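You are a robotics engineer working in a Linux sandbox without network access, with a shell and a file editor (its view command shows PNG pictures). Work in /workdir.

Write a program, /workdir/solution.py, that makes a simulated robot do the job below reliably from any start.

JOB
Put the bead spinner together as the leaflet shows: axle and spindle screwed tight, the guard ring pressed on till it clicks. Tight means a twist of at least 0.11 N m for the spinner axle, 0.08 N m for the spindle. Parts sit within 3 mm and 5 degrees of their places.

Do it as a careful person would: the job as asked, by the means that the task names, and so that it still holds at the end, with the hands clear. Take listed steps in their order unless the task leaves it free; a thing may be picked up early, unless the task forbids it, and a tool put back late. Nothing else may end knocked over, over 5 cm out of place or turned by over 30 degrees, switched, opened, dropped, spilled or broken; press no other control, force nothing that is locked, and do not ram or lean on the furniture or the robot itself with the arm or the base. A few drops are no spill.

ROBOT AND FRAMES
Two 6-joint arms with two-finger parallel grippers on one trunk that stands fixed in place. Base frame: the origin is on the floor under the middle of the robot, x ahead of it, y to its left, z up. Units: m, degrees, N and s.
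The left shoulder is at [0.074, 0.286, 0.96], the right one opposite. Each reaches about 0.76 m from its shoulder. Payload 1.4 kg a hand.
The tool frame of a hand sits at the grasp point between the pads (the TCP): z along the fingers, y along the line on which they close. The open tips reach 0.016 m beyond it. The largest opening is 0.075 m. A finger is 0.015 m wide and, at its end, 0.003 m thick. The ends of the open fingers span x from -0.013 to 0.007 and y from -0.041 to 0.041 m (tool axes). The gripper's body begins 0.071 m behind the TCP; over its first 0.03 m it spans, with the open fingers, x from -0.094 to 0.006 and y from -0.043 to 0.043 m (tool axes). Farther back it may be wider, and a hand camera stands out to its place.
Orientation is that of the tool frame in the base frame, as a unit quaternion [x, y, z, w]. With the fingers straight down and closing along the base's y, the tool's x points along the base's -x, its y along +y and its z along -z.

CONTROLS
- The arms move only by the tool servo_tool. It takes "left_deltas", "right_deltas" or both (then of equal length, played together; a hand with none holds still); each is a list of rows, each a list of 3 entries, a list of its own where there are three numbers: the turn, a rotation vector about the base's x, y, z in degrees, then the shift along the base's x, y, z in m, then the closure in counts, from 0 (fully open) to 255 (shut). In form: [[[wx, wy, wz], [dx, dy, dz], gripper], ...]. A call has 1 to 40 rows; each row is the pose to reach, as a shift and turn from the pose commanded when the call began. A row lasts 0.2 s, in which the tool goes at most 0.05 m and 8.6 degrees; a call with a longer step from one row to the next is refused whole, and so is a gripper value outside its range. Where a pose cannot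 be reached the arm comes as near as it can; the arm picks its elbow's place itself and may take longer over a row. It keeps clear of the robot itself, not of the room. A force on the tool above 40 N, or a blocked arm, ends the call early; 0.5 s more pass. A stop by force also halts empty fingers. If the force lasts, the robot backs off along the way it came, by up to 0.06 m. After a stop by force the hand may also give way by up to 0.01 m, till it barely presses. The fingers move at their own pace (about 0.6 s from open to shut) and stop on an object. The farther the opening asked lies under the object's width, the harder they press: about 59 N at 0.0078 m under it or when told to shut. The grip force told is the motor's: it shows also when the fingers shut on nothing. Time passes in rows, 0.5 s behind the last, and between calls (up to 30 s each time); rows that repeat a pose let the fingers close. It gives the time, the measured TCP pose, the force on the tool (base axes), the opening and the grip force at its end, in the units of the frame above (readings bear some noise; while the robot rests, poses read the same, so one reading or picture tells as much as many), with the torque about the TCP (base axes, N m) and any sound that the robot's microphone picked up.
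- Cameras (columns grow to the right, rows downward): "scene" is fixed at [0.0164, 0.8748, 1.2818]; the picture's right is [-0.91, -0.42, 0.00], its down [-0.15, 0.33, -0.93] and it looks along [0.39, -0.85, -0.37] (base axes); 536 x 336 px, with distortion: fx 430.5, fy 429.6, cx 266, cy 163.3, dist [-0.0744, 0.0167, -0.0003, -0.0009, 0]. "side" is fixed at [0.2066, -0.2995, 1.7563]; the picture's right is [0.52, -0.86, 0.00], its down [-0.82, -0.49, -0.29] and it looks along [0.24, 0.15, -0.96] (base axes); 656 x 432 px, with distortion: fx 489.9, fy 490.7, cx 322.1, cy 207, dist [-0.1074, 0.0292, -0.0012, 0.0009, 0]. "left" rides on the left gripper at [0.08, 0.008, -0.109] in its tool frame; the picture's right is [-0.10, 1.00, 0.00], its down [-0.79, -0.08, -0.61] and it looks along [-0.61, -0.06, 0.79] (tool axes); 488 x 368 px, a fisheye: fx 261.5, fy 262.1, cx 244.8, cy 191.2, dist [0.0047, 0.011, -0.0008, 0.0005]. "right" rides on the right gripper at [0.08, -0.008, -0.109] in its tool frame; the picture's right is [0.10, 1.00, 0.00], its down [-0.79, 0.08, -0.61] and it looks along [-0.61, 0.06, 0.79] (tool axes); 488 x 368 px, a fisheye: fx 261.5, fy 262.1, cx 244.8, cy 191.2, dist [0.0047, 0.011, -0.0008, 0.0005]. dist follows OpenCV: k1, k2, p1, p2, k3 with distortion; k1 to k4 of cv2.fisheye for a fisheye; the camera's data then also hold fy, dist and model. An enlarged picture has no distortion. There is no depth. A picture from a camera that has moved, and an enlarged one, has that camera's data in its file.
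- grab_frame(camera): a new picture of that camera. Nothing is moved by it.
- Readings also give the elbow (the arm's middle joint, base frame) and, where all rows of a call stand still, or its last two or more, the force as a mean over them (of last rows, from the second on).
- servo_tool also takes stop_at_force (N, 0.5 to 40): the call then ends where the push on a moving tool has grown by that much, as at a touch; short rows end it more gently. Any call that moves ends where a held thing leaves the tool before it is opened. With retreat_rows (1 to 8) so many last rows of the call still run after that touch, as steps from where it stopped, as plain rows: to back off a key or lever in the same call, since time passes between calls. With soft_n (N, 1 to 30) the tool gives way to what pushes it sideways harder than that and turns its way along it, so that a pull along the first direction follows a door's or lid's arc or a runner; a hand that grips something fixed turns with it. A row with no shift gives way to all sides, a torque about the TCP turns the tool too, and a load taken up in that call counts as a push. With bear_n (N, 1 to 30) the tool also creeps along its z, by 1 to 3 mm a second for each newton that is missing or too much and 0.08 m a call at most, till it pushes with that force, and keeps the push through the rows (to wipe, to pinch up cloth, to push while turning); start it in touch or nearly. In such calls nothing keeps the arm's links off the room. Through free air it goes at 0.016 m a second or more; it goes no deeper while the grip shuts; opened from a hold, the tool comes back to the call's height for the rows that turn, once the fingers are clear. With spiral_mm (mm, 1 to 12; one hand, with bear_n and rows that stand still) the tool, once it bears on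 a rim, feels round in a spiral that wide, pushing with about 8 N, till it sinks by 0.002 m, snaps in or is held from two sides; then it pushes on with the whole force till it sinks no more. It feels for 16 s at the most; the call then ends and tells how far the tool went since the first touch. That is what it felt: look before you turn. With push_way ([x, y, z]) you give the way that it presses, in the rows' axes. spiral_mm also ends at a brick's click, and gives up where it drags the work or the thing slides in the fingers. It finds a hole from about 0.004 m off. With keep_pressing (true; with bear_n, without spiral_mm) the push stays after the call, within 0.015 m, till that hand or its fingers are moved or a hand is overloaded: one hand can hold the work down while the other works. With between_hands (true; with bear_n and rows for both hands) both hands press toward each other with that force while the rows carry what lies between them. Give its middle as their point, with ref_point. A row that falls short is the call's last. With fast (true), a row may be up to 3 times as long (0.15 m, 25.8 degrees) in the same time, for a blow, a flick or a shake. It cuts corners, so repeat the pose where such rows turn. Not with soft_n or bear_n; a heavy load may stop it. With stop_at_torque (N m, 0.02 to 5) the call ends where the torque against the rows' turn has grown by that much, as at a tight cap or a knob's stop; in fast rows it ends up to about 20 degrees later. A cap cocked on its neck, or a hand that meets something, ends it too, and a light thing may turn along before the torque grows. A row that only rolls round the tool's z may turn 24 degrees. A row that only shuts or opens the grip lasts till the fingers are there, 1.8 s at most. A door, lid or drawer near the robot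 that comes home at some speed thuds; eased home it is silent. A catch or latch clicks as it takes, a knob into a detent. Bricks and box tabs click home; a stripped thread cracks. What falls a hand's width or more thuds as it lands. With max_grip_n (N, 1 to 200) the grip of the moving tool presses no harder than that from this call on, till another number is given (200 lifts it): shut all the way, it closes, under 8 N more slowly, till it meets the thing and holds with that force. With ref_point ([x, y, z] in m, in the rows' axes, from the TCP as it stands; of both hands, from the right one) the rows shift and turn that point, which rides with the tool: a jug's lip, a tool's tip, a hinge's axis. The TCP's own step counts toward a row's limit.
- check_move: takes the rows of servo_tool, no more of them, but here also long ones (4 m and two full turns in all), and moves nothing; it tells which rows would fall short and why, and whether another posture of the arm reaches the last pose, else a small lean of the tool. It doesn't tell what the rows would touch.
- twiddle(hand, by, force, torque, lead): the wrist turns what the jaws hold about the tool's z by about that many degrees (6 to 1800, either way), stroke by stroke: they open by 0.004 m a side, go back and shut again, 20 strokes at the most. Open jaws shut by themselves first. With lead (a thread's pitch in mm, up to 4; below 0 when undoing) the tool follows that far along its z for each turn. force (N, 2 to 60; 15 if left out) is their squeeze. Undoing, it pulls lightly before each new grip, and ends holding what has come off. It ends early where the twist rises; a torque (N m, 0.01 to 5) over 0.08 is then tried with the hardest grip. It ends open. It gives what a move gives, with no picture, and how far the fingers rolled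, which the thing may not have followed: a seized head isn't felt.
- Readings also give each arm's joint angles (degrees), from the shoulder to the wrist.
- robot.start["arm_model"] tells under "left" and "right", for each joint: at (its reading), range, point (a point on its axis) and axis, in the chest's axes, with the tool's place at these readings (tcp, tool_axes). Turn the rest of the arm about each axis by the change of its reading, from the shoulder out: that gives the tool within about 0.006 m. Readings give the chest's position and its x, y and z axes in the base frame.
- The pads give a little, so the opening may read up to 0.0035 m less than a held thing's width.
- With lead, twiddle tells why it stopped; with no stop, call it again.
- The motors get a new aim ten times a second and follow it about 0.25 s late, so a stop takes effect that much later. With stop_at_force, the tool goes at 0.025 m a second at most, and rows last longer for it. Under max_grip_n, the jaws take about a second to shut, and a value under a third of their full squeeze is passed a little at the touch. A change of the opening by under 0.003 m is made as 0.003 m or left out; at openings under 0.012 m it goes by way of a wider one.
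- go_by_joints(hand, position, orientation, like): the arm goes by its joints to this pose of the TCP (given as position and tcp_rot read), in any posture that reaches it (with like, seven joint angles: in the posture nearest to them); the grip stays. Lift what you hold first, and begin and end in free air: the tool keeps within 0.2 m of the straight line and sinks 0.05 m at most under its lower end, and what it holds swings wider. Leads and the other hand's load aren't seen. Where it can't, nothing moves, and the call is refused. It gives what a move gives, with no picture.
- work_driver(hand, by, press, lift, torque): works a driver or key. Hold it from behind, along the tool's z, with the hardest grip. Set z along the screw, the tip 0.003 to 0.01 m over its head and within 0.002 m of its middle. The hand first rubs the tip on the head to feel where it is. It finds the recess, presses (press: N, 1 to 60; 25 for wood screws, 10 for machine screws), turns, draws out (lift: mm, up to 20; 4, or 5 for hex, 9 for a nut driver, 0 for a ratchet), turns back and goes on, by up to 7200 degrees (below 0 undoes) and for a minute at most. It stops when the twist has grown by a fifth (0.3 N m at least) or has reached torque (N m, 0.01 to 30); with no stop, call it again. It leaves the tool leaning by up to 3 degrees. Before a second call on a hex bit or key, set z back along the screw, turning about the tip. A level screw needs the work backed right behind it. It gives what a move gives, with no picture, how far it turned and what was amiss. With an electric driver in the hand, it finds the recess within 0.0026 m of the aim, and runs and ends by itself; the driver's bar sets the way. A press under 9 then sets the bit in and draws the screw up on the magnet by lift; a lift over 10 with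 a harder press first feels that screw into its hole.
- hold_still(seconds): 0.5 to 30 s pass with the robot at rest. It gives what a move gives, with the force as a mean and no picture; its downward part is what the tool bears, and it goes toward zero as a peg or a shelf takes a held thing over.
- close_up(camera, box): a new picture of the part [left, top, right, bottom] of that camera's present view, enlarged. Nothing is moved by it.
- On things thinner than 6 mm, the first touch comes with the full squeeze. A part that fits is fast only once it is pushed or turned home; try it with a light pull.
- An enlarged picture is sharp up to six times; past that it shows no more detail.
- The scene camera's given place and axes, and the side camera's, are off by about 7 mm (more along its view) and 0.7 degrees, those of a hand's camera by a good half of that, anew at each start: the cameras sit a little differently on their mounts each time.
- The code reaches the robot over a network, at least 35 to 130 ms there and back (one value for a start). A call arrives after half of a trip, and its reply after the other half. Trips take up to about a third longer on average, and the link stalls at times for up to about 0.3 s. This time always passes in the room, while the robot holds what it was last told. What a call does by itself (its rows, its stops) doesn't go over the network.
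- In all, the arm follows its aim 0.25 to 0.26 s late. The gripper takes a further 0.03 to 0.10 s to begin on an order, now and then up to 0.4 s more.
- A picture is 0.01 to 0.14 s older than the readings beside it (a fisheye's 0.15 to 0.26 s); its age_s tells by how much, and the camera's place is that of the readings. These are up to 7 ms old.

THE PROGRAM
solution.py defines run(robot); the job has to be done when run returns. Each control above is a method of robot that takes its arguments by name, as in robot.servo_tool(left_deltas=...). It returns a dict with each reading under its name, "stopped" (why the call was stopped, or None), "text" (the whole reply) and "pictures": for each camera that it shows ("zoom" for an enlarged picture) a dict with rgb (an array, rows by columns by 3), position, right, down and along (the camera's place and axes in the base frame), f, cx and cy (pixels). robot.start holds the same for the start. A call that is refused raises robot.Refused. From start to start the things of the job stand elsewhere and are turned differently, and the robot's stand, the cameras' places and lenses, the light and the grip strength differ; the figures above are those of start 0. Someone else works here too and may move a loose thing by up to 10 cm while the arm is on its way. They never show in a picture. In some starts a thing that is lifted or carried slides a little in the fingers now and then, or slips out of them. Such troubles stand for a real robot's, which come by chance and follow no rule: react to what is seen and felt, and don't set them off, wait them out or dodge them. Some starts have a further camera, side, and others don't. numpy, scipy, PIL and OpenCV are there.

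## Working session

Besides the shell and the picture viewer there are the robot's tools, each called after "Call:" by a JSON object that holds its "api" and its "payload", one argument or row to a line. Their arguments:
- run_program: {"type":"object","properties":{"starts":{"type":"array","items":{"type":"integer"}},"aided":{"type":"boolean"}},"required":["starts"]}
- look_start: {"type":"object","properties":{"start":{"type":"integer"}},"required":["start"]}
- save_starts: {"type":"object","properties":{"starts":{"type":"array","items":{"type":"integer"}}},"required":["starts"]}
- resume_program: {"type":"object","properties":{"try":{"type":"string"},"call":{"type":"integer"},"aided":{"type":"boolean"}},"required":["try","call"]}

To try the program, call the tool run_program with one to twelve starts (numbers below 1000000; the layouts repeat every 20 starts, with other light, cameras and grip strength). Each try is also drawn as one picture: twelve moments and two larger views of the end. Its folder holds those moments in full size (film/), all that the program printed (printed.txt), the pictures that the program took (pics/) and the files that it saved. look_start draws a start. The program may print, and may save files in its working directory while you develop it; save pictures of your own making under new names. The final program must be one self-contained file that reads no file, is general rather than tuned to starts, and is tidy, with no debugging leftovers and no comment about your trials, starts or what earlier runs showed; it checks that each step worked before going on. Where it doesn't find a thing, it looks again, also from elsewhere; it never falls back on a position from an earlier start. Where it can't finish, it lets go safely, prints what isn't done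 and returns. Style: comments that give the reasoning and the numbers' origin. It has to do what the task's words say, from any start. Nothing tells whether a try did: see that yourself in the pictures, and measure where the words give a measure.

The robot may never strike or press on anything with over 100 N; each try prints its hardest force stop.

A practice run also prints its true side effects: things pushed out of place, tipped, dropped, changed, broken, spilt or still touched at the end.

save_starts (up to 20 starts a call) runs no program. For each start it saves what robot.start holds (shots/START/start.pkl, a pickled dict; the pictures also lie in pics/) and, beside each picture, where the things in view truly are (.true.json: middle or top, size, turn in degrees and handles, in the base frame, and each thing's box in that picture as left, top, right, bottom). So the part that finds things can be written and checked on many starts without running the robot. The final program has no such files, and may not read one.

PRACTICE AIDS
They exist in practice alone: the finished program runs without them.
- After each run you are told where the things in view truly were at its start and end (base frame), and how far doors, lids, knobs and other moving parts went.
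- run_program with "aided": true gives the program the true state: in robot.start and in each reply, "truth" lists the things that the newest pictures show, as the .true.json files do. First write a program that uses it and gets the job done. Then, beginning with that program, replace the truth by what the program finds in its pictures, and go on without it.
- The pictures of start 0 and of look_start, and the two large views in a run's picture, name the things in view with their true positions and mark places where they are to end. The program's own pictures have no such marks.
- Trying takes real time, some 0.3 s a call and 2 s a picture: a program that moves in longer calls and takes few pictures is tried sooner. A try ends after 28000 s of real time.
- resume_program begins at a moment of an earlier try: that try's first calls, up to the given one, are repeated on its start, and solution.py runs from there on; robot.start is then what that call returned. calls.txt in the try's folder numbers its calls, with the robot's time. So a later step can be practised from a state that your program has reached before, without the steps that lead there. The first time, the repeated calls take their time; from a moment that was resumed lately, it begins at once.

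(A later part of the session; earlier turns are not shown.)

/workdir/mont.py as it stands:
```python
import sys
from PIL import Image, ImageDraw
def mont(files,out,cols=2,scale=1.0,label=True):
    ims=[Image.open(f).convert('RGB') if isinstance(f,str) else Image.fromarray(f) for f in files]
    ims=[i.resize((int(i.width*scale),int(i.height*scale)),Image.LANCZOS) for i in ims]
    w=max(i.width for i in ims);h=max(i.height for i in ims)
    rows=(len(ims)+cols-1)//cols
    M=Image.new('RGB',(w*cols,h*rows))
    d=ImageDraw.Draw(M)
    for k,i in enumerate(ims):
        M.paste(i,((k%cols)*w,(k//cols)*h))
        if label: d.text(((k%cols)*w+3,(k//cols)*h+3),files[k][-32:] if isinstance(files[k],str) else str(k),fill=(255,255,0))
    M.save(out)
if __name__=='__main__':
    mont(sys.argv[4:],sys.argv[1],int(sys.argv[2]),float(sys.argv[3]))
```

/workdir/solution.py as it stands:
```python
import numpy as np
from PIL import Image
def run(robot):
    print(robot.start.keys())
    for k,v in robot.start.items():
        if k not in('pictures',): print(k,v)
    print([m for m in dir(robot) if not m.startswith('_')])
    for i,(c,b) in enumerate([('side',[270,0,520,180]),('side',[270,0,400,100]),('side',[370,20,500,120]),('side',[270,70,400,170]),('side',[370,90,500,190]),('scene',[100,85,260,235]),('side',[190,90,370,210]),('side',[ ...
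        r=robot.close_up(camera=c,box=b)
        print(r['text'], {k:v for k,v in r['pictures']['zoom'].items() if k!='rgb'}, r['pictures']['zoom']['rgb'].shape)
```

View /workdir/v/a.png

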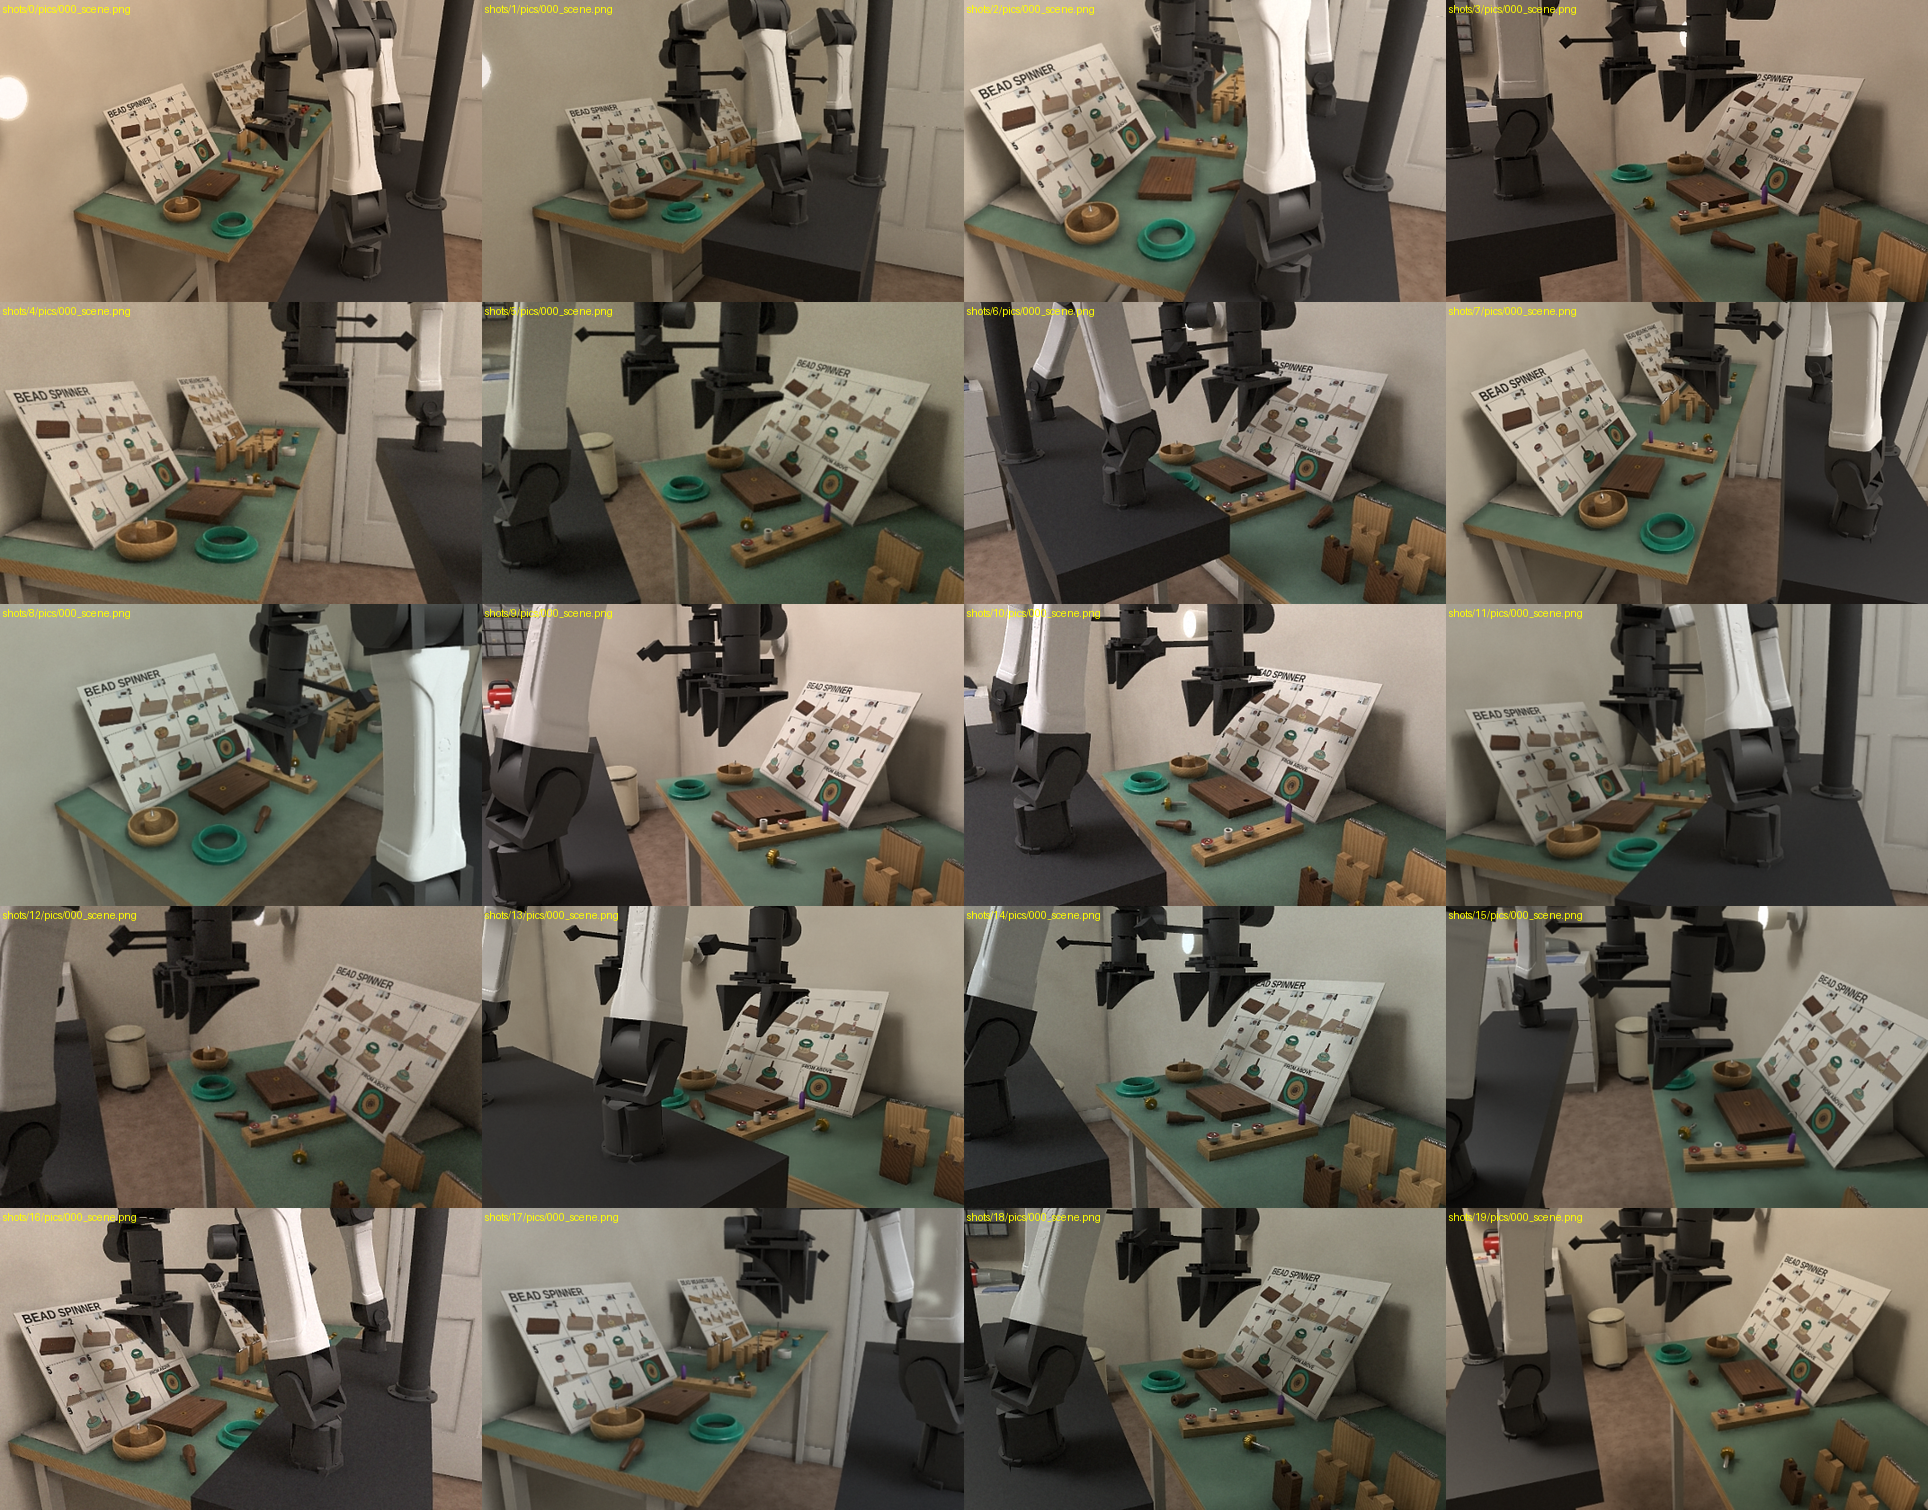

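View /workdir/v/c.png

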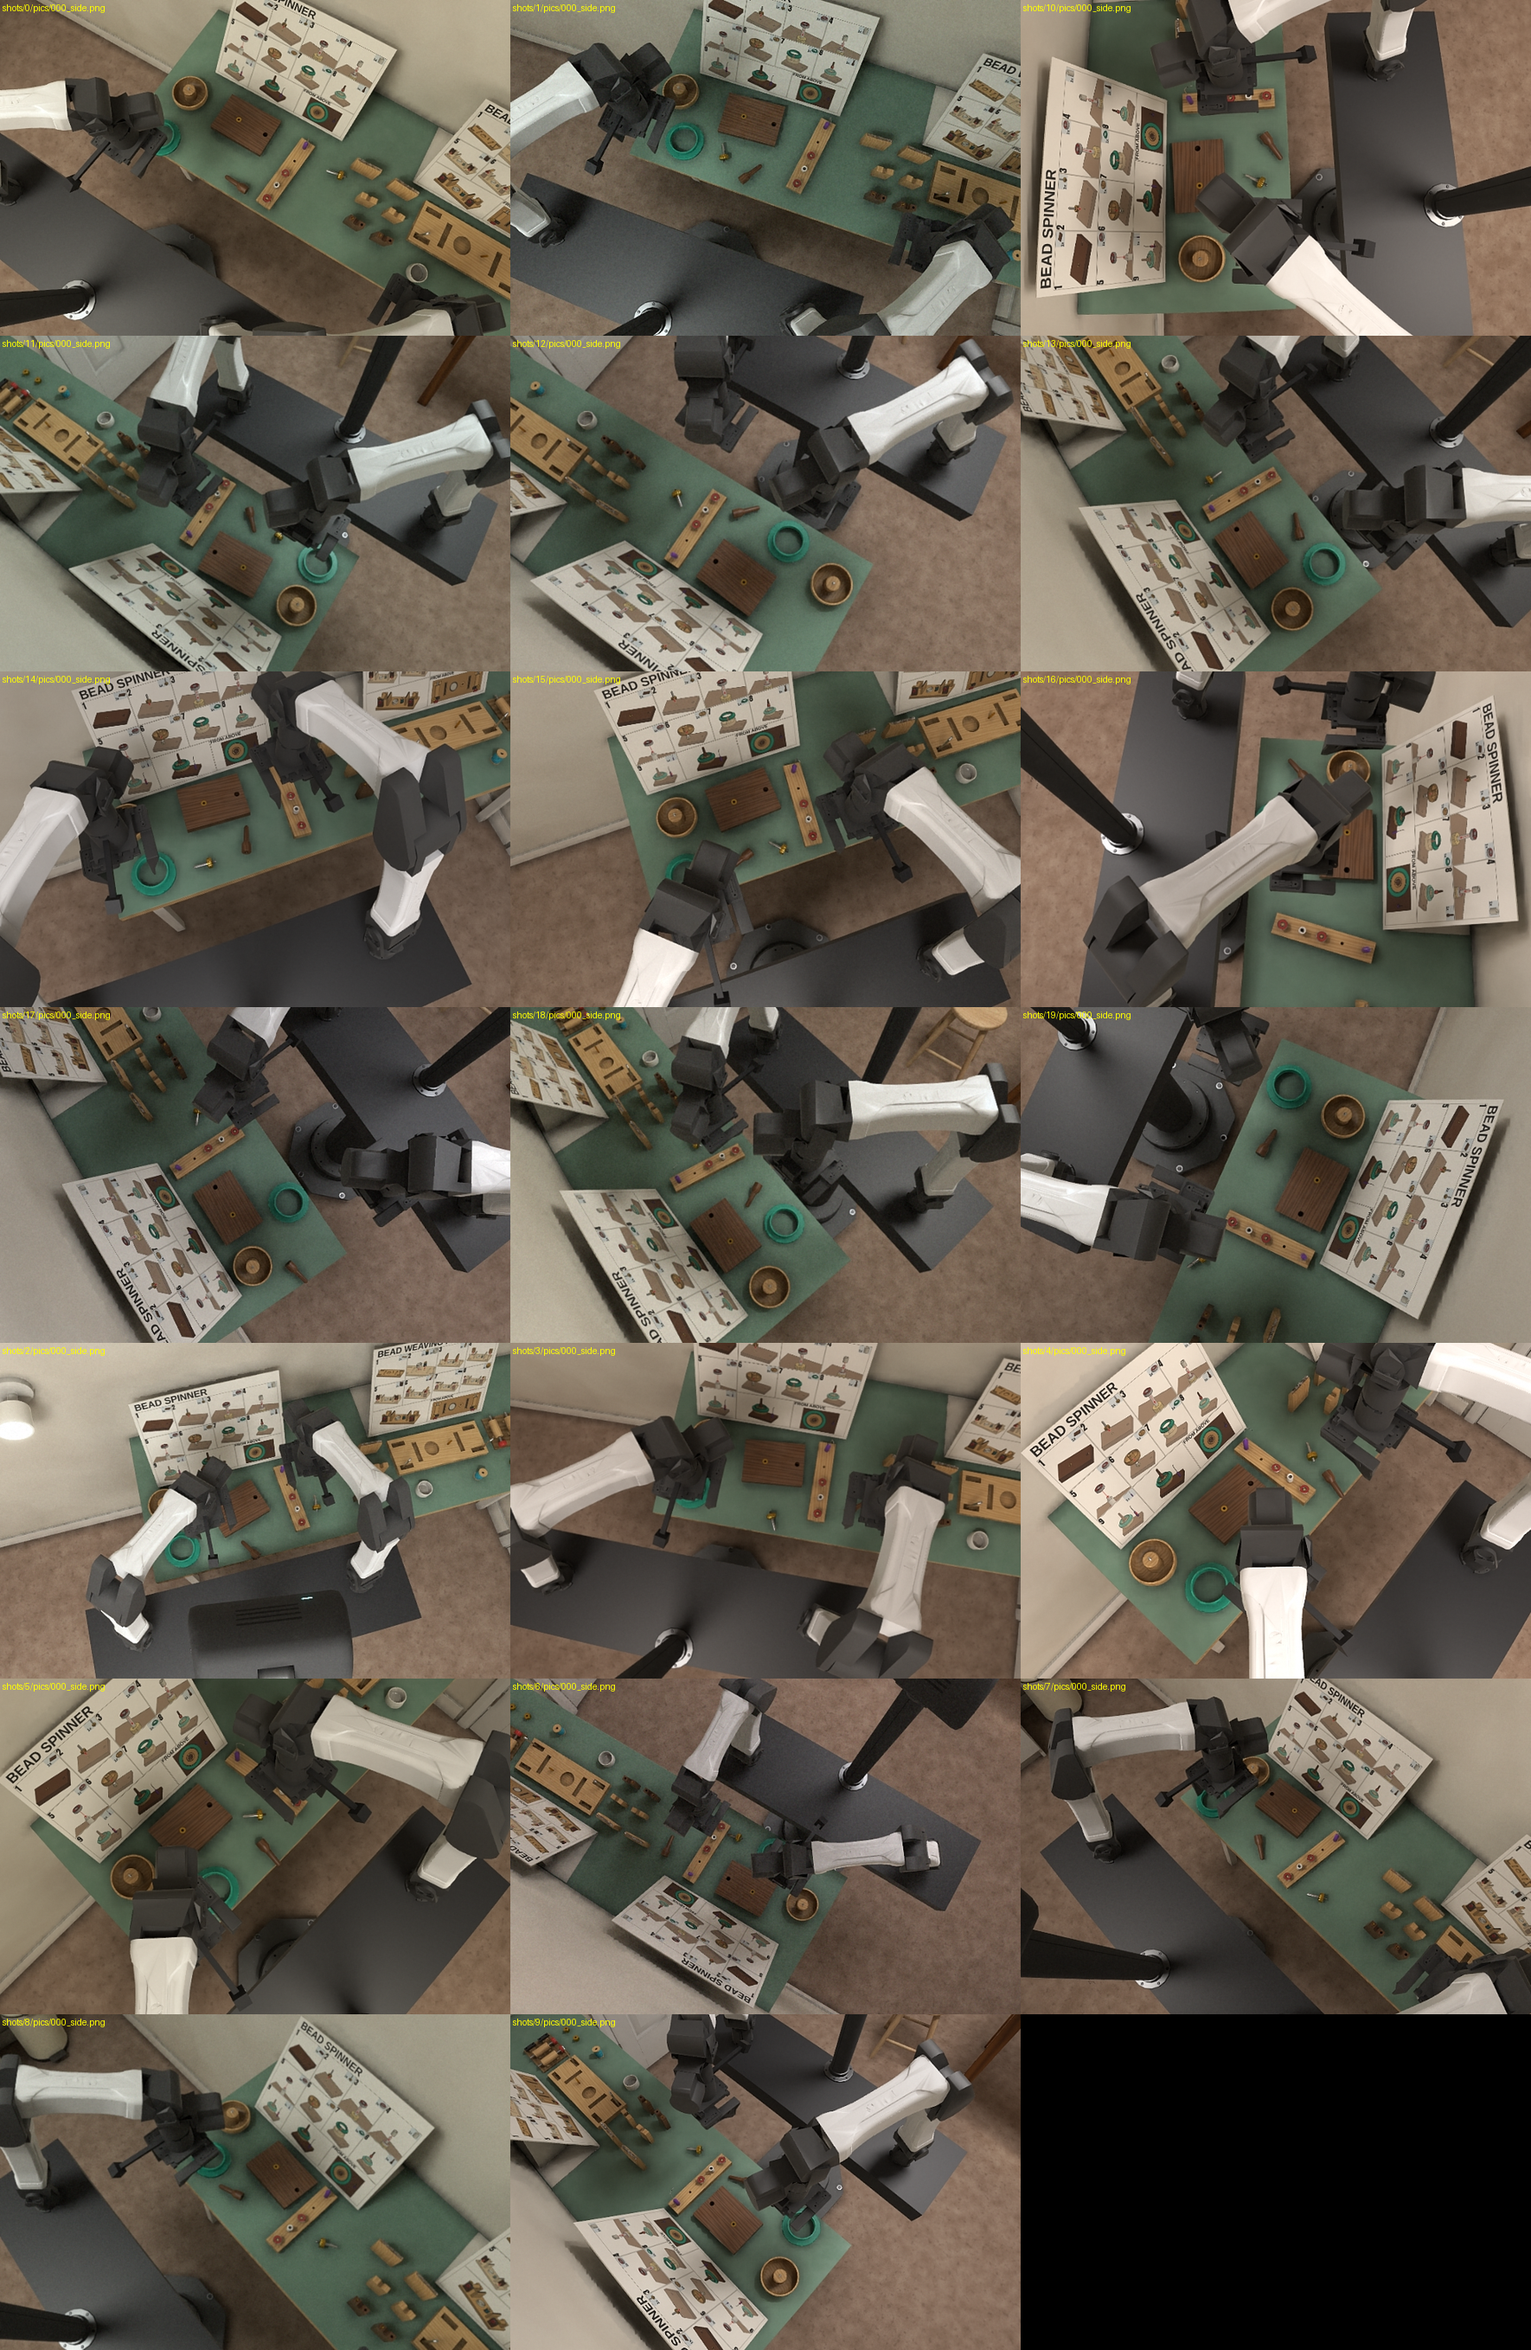

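```bash
cd /workdir; mkdir -p dev; cat > dev/base.py <<'EOF'
import numpy as np, pickle, os, time
from scipy.spatial.transform import Rotation as Rot
np.set_printoptions(precision=4,suppress=True,linewidth=160)
DOWN=np.diag([-1.,1.,-1.])
def rz(a): return Rot.from_euler('z',a,degrees=True).as_matrix()
def ry(a): return Rot.from_euler('y',a,degrees=True).as_matrix()
def rx(a): return Rot.from_euler('x',a,degrees=True).as_matrix()
class Bot:
    def __init__(s,robot):
        s.r=robot; s.last=robot.start; s.grip={'left':0,'right':0}; s.log=[]
    def pose(s,h):
        return np.array(s.last[h+'_position']),Rot.from_quat(s.last[h+'_tcp_rot']).as_matrix()
    def call(s,name,**k):
        r=getattr(s.r,name)(**k)
        if 'left_position' in r or 'right_position' in r: s.last={**s.last,**r}
        return r
    def rel(s,h,d,w=(0,0,0),step=0.03,astep=7,hold=0,**k):
        d=np.array(d,float);w=np.array(w,float)
        n=int(max(1,np.ceil(np.linalg.norm(d)/step),np.ceil(np.linalg.norm(w)/astep)))
        rows=[[list(w*i/n),list(d*i/n),s.grip[h]] for i in range(1,n+1)]
        rows+= [rows[-1]]*hold
        return s.call('servo_tool',**{h+'_deltas':rows},**k)
    def goto(s,h,p,R,it=1,**k):
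        for i in range(it):
            p0,R0=s.pose(h)
            r=s.rel(h,np.array(p)-p0,Rot.from_matrix(R@R0.T).as_rotvec(degrees=True),**k)
        return r
    def err(s,h,p,R):
        p0,R0=s.pose(h)
        return (p0-np.array(p))*1000,Rot.from_matrix(R0@R.T).as_rotvec(degrees=True)
    def snap(s,cam,box=None,tag=''):
        r=s.r.grab_frame(camera=cam) if box is None else s.r.close_up(camera=cam,box=[int(b) for b in box])
        pic=list(r['pictures'].values())[0]
        s.log.append(dict(tag=tag,cam=cam,pic=pic,state={k:v for k,v in s.last.items() if k not in('pictures','text')},truth=r.get('truth')))
        return pic
    def save(s,name='log.pkl'):
        pickle.dump(s.log,open(name,'wb'))
EOF
cat > dev/e1.py <<'EOF'
def run(robot):
    print(os.getcwd(), os.listdir('.'), os.path.exists('/workdir/dev/base.py'))
    b=Bot(robot)
    h='right'
    t0=time.time()
    r=b.goto(h,[0.40,-0.25,0.96],DOWN); print(time.time()-t0, r['text'], r.keys(), list(r.get('pictures',{}).keys()))
    for p,R in [([0.55,-0.08,0.88],DOWN),([0.52,-0.08,0.83],DOWN),([0.52,-0.08,0.83],rz(45)@DOWN),([0.52,-0.08,0.83],rz(-45)@DOWN),([0.45,-0.08,0.86],DOWN)]:
        r=b.goto(h,p,R); print(b.err(h,p,R), r['t'], b.last[h+'_joint angles'],b.last[h+'_wrist_force'])
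        r=b.goto(h,p,R); print(b.err(h,p,R), r['t'])
        t0=time.time()
        b.snap(h); t1=time.time(); b.snap(h,[124,60,364,240]); print(t1-t0,time.time()-t1)
    r=robot.grab_frame(camera=h); print(r['text'],r.keys())
    b.grip[h]=255; b.rel(h,[0,0,0],hold=3); b.snap(h); b.snap(h,[184,140,304,230])
    b.save()
EOF
cat dev/base.py dev/e1.py > solution.py
```

```text
(no output)
```

Call:
{"api": "run_program", "payload": {
  "starts": [0],
  "aided": true
}}

```text
start 0: the program ran to its end; ended at 18 s after 25 calls; force stops 0; side effects: none; picture: runs/003_start0/film.png
truly, at the start (base frame, m): spinner foot middle [0.55, -0.082, 0.75], turned -90.0 degrees; ball bearing middle [0.482, -0.247, 0.768], turned 85.0 degrees; ball bearing middle [0.398, -0.24, 0.768], turned 85.0 degrees; spacer sleeve middle [0.44, -0.244, 0.773], turned 85.0 degrees; spinner bowl middle [0.546, 0.103, 0.77], turned 86.0 degrees; beading needle middle [0.569, -0.257, 0.796], turned 105.0 degrees; spinner axle middle [0.556, -0.364, 0.753], turned 120.0 degrees; guard ring middle [0.397, 0.102, 0.752], turned 81.0 degrees; spindle middle [0.393, -0.148, 0.75], turned 144.0 degrees; brake cheek middle [0.458, -0.545, 0.774], turned -87.0 degrees; seed bead dish middle [0.433, -0.67, 0.753], turned 90.0 degrees; brake cheek middle [0.458, -0.465, 0.774], turned -93.0 degrees; plain cheek middle [0.528, -0.545, 0.771], turned -94.0 degrees; plain cheek middle [0.528, -0.465, 0.771], turned -86.0 degrees; warp spool middle [0.433, -0.87, 0.758], turned 90.0 degrees; coil bridge middle [0.603, -0.535, 0.779], turned -3.0 degrees
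truly, at the end (base frame, m): spinner foot middle [0.55, -0.082, 0.75], turned -90.0 degrees; ball bearing middle [0.482, -0.247, 0.768], turned 85.0 degrees; ball bearing middle [0.398, -0.24, 0.768], turned 85.0 degrees; spacer sleeve middle [0.44, -0.244, 0.773], turned 85.0 degrees; spinner bowl middle [0.546, 0.103, 0.77], turned 86.0 degrees; beading needle middle [0.569, -0.257, 0.796], turned 105.0 degrees; spinner axle middle [0.556, -0.364, 0.753], turned 120.0 degrees; guard ring middle [0.397, 0.102, 0.752], turned 81.0 degrees; spindle middle [0.393, -0.148, 0.75], turned 144.0 degrees; peg block middle [0.488, -0.248, 0.755], turned -95.0 degrees; leaflet middle [0.746, -0.124, 0.873], turned -89.0 degrees; coil bridge middle [0.603, -0.425, 0.779], turned 3.0 degrees; brake cheek middle [0.458, -0.465, 0.774], turned -93.0 degrees; plain cheek middle [0.528, -0.465, 0.771], turned -86.0 degrees
40161133 t: 3.2
left_position: [0.2687, 0.0545, 0.96]
left_tcp_rot: [0.0, 1.0, 0.005, 0.0]
left_wrist_force: [0.2, 0.2, 0.5]
left_wrist_torque: [-0.02, -0.03, 0.0]
left_gripper_width: 0.0751
left_grip_force: 0.1
left_joint angles: [44.4, 18.1, 0.0, 88.1, 74.2, 90.4, 44.4]
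left_elbow: [0.133, 0.2291, 1.2111]
right_position: [0.3994, -0.2491, 0.9604]
right_tcp_rot: [-0.002, 1.0, 0.002, -0.001]
right_wrist_force: [-4.9, -1.9, -2.3]
right_wrist_torque: [0.06, -0.06, 0.05]
right_gripper_width: 0.0751
right_grip_force: 0.1
right_joint angles: [7.5, 25.8, 0.0, 77.3, 77.0, 89.8, 7.3]
right_elbow: [0.1942, -0.2821, 1.198]
right joints allow a turn about the tool's z of: [110.0, -130.0]
chest position: [0.0, -0.0, 0.9601]
chest axes: [[1.0, 0.0, 0.0], [0.0, 1.0, 0.0], [0.0, 0.0, 1.0]] dict_keys(['stopped', 'text', 't', 'left_position', 'left_tcp_rot', 'left_wrist_force', 'left_wrist_torque', 'left_gripper_width', 'left_grip_force', 'left_joint angles', 'left_elbow', 'right_position', 'right_tcp_rot', 'right_wrist_force', 'right_wrist_torque', 'right_gripper_width', 'right_grip_force', 'right_joint angles', 'right_elbow', "right joints allow a turn about the tool's z of", 'chest position', 'chest axes', 'truth', 'pictures']) []
(array([-66.7, -76.8,  37.1]), array([ 0.2292, -0.3438,  0.2292])) 5.0 [17.0, 56.6, 0.0, 35.1, 87.9, 89.9, 16.9] [-3.0, -0.5, -0.6]
(array([-64.6, -74.5,  33.2]), array([ 0.3438, -0.4584, -0.2292])) 5.7
2.1856744289398193 1.1872103214263916
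(array([-27.7, -55.5,  63.1]), array([ 0.3438, -0.4584, -0.2292])) 6.8 [19.0, 63.2, 0.0, 28.1, 88.3, 89.8, 19.2] [1.9, 1.0, 0.2]
(array([-22.2, -43.8,  48.8]), array([ 0.2292, -1.0313, -0.1146])) 8.1
1.4470641613006592 1.0318584442138672
(array([-22.5, -38.9,  38.6]), array([  0.5288,  -0.6661, -39.1544])) 9.2 [21.1, 68.7, 0.0, 22.8, 87.7, 90.1, 15.3] [2.9, 1.4, 1.0]
(array([-20.8, -35.9,  37.6]), array([  0.813 ,  -1.0498, -35.8232])) 10.0
1.4402906894683838 1.0356371402740479
(array([-15. , -16.9,  14. ]), array([-0.0519, -0.7298, 27.7512])) 11.7 [21.4, 72.6, 0.0, 20.6, 86.1, 90.1, 38.5] [0.9, -0.4, 0.4]
(array([-4.7, -7.6, 11. ]), array([ 0.2155, -1.5818, 13.5336])) 12.9
1.3729453086853027 0.9196934700012207
(array([-1.7, -2.7, -5.4]), array([-0.5729,  0.9167, -0.9167])) 14.6 [26.7, 55.1, 0.0, 52.5, 73.4, 90.2, 27.6] [4.5, 1.5, -0.3]
(array([-0.7, -0.3, -0.9]), array([-0.2292,  0.1146,  0.2292])) 15.3
1.381377935409546 1.1683030128479004
taken dict_keys(['stopped', 'text', 'taken', 'truth', 'pictures'])
```

```bash
cd /workdir; head -c 600 runs/003_start0/printed.txt; ls runs/003_start0; cat > dev/kin.py <<'EOF'
import numpy as np,pickle
from scipy.spatial.transform import Rotation as Rot
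np.set_printoptions(precision=4,suppress=True,linewidth=160)
def fk(m,q):
    R=np.eye(3);t=np.zeros(3)
    pts=[];axs=[]
    for i in range(7):
        a=np.array(m['axis'][i]);p=np.array(m['point'][i])
        pts.append(R@p+t);axs.append(R@a)
        if not a.any(): continue
        Ri=Rot.from_rotvec(a/np.linalg.norm(a)*np.radians(q[i]-m['at'][i])).as_matrix()
        t=t+R@(p-Ri@p);R=R@Ri
    return R@np.array(m['tcp'])+t+[0,0,0.96],R@np.array(m['tool_axes']).T,np.array(pts)+[0,0,0.96],np.array(axs)
if __name__=='__main__':
  for s in (0,1,7):
    st=pickle.load(open(f'shots/{s}/start.pkl','rb'))
    for h in('left','right'):
        m=st['arm_model'][h]
        p,R,pts,ax=fk(m,[0,0,0,90,90,90,0]);print(h,p);print(R);print(np.c_[pts,ax]);print(m['range'])
        if s: break
EOF
python3 dev/kin.py; python3 mont.py v/a.png 3 1.0 runs/003_start0/pics/0{07,08,09,10,12,13}_*.png
```

```text
/workdir/runs/003_start0 ['.link', 'solution.py', 'printed.txt', 'pics'] True
2.7133913040161133 t: 3.2
left_position: [0.2687, 0.0545, 0.96]
left_tcp_rot: [0.0, 1.0, 0.005, 0.0]
left_wrist_force: [0.2, 0.2, 0.5]
left_wrist_torque: [-0.02, -0.03, 0.0]
left_gripper_width: 0.0751
left_grip_force: 0.1
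left_joint angles: [44.4, 18.1, 0.0, 88.1, 74.2, 90.4, 44.4]
left_elbow: [0.133, 0.2291, 1.2111]
right_position: [0.3994, -0.2491, 0.9604]
right_tcp_rot: [-0.002, 1.0, 0.002, -0.001]
right_wrist_force: [-4.9, -1.9, -2.3]
right_wrist_torque: [0.06, -0.06, 0.05]
right_gripper_width: 0.0751
right_grip_calls.txt
film
film.png
log.pkl
pics
printed.txt
solution.py
left [0.281  0.3    1.0437]
[[-1.      0.0001  0.0001]
 [ 0.0001  1.     -0.    ]
 [-0.0001 -0.     -1.    ]]
[[ 0.06    0.3     0.9191  0.      0.     -1.    ]
 [ 0.08    0.3     0.96    0.      1.      0.    ]
 [ 0.08    0.3     0.96    0.      0.      0.    ]
 [ 0.08    0.3     1.224   0.      1.      0.    ]
 [ 0.325   0.3     1.284   0.      1.      0.    ]
 [ 0.3645  0.3     1.21    1.     -0.      0.0001]
 [ 0.325   0.3     1.1747 -0.0001  0.      1.    ]]
[[-148.0, 173.0], [-88.0, 118.0], [0.0, 0.0], [2.0, 175.0], [-88.0, 88.0], [2.0, 178.0], [-118.0, 118.0]]
right [ 0.2809 -0.3     1.0437]
[[-1.  0.  0.]
 [-0.  1.  0.]
 [ 0.  0. -1.]]
[[ 0.06   -0.3     0.9191  0.      0.      1.    ]
 [ 0.08   -0.3     0.96   -0.0001  1.      0.    ]
 [ 0.08   -0.3     0.96    0.      0.      0.    ]
 [ 0.08   -0.3     1.224  -0.0001  1.      0.    ]
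 [ 0.325  -0.3     1.284  -0.0001  1.      0.    ]
 [ 0.3645 -0.3     1.21   -1.      0.      0.    ]
 [ 0.3249 -0.3     1.1747  0.      0.     -1.    ]]
[[-148.0, 173.0], [-88.0, 118.0], [0.0, 0.0], [2.0, 175.0], [-88.0, 88.0], [2.0, 178.0], [-118.0, 118.0]]
left [0.281  0.3    1.0437]
[[-1.     -0.0001 -0.0002]
 [-0.0001  1.      0.0001]
 [ 0.0002  0.     -1.    ]]
[[ 0.06    0.3     0.9191  0.      0.     -1.    ]
 [ 0.08    0.3     0.96   -0.      1.      0.    ]
 [ 0.08    0.3     0.96    0.      0.      0.    ]
 [ 0.08    0.3     1.224  -0.      1.     -0.    ]
 [ 0.325   0.2999  1.2839 -0.      1.     -0.    ]
 [ 0.3645  0.3     1.21    1.      0.     -0.0003]
 [ 0.325   0.3     1.1747  0.0002 -0.0001  1.    ]]
[[-148.0, 173.0], [-88.0, 118.0], [0.0, 0.0], [2.0, 175.0], [-88.0, 88.0], [2.0, 178.0], [-118.0, 118.0]]
left [0.281  0.3    1.0437]
[[-1.      0.0002 -0.    ]
 [ 0.0001  1.     -0.    ]
 [ 0.     -0.     -1.    ]]
[[ 0.06    0.3     0.9191  0.      0.     -1.    ]
 [ 0.08    0.3     0.96    0.0001  1.      0.    ]
 [ 0.08    0.3     0.96    0.      0.      0.    ]
 [ 0.08    0.2999  1.224   0.0001  1.     -0.    ]
 [ 0.3251  0.2999  1.284   0.0001  1.     -0.    ]
 [ 0.3646  0.3     1.21    1.     -0.0001 -0.0001]
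 [ 0.325   0.3     1.1747  0.      0.      1.    ]]
[[-148.0, 173.0], [-88.0, 118.0], [0.0, 0.0], [2.0, 175.0], [-88.0, 88.0], [2.0, 178.0], [-118.0, 118.0]]Traceback (most recent call last):
  File "/workdir/mont.py", line 15, in <module>
    mont(sys.argv[4:],sys.argv[1],int(sys.argv[2]),float(sys.argv[3]))
    ~~~~^^^^^^^^^^^^^^^^^^^^^^^^^^^^^^^^^^^^^^^^^^^^^^^^^^^^^^^^^^^^^^
  File "/workdir/mont.py", line 4, in mont
    ims=[Image.open(f).convert('RGB') if isinstance(f,str) else Image.fromarray(f) for f in files]
         ~~~~~~~~~~^^^
    fp = builtins.open(filename, "rb")
FileNotFoundError: [Errno 2] No such file or directory: 'runs/003_start0/pics/007_*.png'
```

View /workdir/v/a.png

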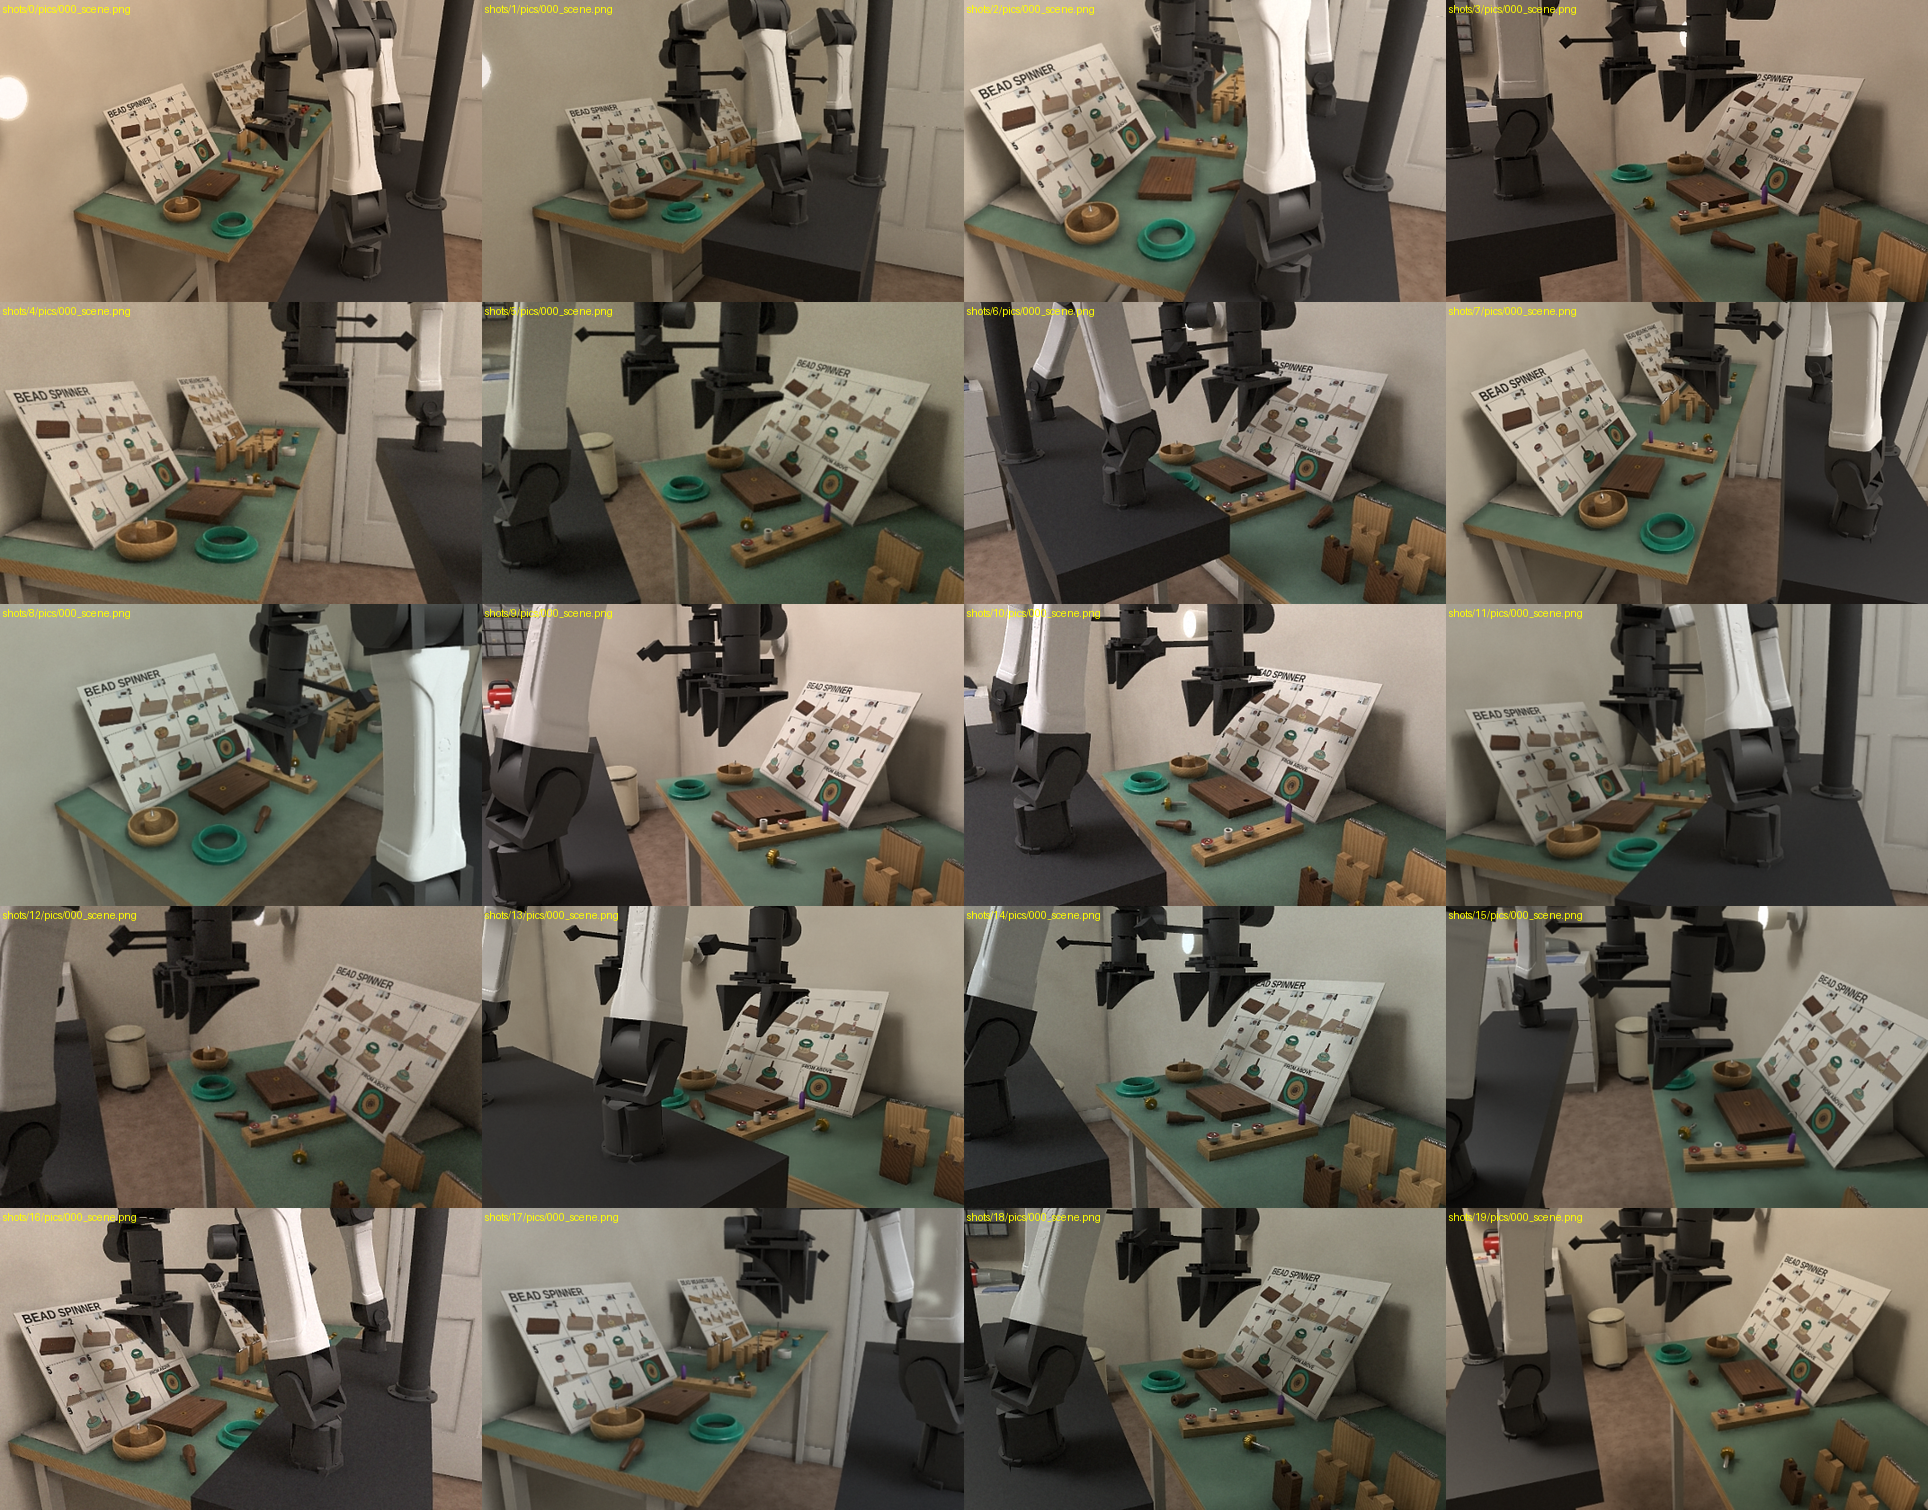

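```bash
cd /workdir; ls runs/003_start0/pics | grep png | tr '\n' ' '; cat > dev/reach.py <<'EOF'
import numpy as np
from scipy.spatial.transform import Rotation as Rot
# planar: q2 (shoulder), q4 (elbow), q5 (wrist): pitch of tool = q2+q4+q5-180
def R(a): a=np.radians(a);return np.array([[np.cos(a),np.sin(a)],[-np.sin(a),np.cos(a)]])
def fk(q2,q4,q5):
    e=np.array([0.02,0.96])+R(q2)@[0,0.264]
    w=e+R(q2+q4-90)@[0.245,0.06]
    t=w+R(q2+q4+q5-180)@[0,-0.2403]
    return e,w,t
for tilt in (0,-5,-10,-20,-30,-45):
  out=[]
  for z in (0.745,0.765,0.78,0.80,0.83,0.86,0.89,0.92,0.96):
    best=0
    for q2 in np.arange(0,118,0.25):
        q4=np.arange(2,175,0.25); q5=180+tilt-q2-q4
        a=np.radians(q2+q4-90)
        e=np.array([0.02,0.96])+R(q2)@[0,0.264]
        wx=e[0]+np.cos(a)*.245+np.sin(a)*.06; wz=e[1]-np.sin(a)*.245+np.cos(a)*.06
        d=R(tilt)@[0,-0.2403]
        ok=(abs(q5)<=88)&(abs(wz+d[1]-z)<0.001)
        if ok.any(): best=max(best,(wx+d[0])[ok].max())
    out.append(round(float(best),3))
  print(tilt,out)
EOF
python3 dev/reach.py
```

```text
000_left.png 000_right.png 000_scene.png 000_side.png 005_right.png 006_zoom.png 009_right.png 010_zoom.png 013_right.png 014_zoom.png 018_right.png 019_zoom.png 022_right.png 023_zoom.png 024_right.png 027_right.png 028_zoom.png 0 [0.536, 0.534, 0.533, 0.53, 0.524, 0.516, 0.503, 0.485, 0.452]
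-5 [0.557, 0.555, 0.554, 0.551, 0.546, 0.538, 0.529, 0.514, 0.488]
-10 [0.578, 0.576, 0.575, 0.572, 0.567, 0.56, 0.551, 0.539, 0.518]
-20 [0.618, 0.618, 0.616, 0.614, 0.61, 0.603, 0.595, 0.584, 0.567]
-30 [0.656, 0.656, 0.656, 0.654, 0.651, 0.645, 0.638, 0.629, 0.613]
-45 [0.704, 0.706, 0.706, 0.706, 0.705, 0.701, 0.696, 0.69, 0.678]
```

```bash
cd /workdir; rm v/*.png; P=runs/003_start0/pics; python3 mont.py v/a1.png 3 1.0 $P/018_right.png $P/019_zoom.png $P/022_right.png $P/023_zoom.png $P/027_right.png $P/028_zoom.png; cat $P/019_zoom.json $P/028_zoom.json
```

```text
{"position": [0.4394, -0.0538, 0.9519], "right": [0.4381, 0.8987, 0.0193], "down": [0.6931, -0.3513, 0.6296], "along": [0.5725, -0.2623, -0.7768], "f": 449.9, "cx": 245.7, "cy": 331.4, "age_s": 0.26}{"position": [0.3694, -0.0892, 0.9684], "right": [-0.102, 0.9948, -0.0039], "down": [0.7871, 0.0832, 0.6112], "along": [0.6083, 0.0593, -0.7914], "f": 1032.4, "cx": 247.1, "cy": 269.4, "age_s": 0.257}
```

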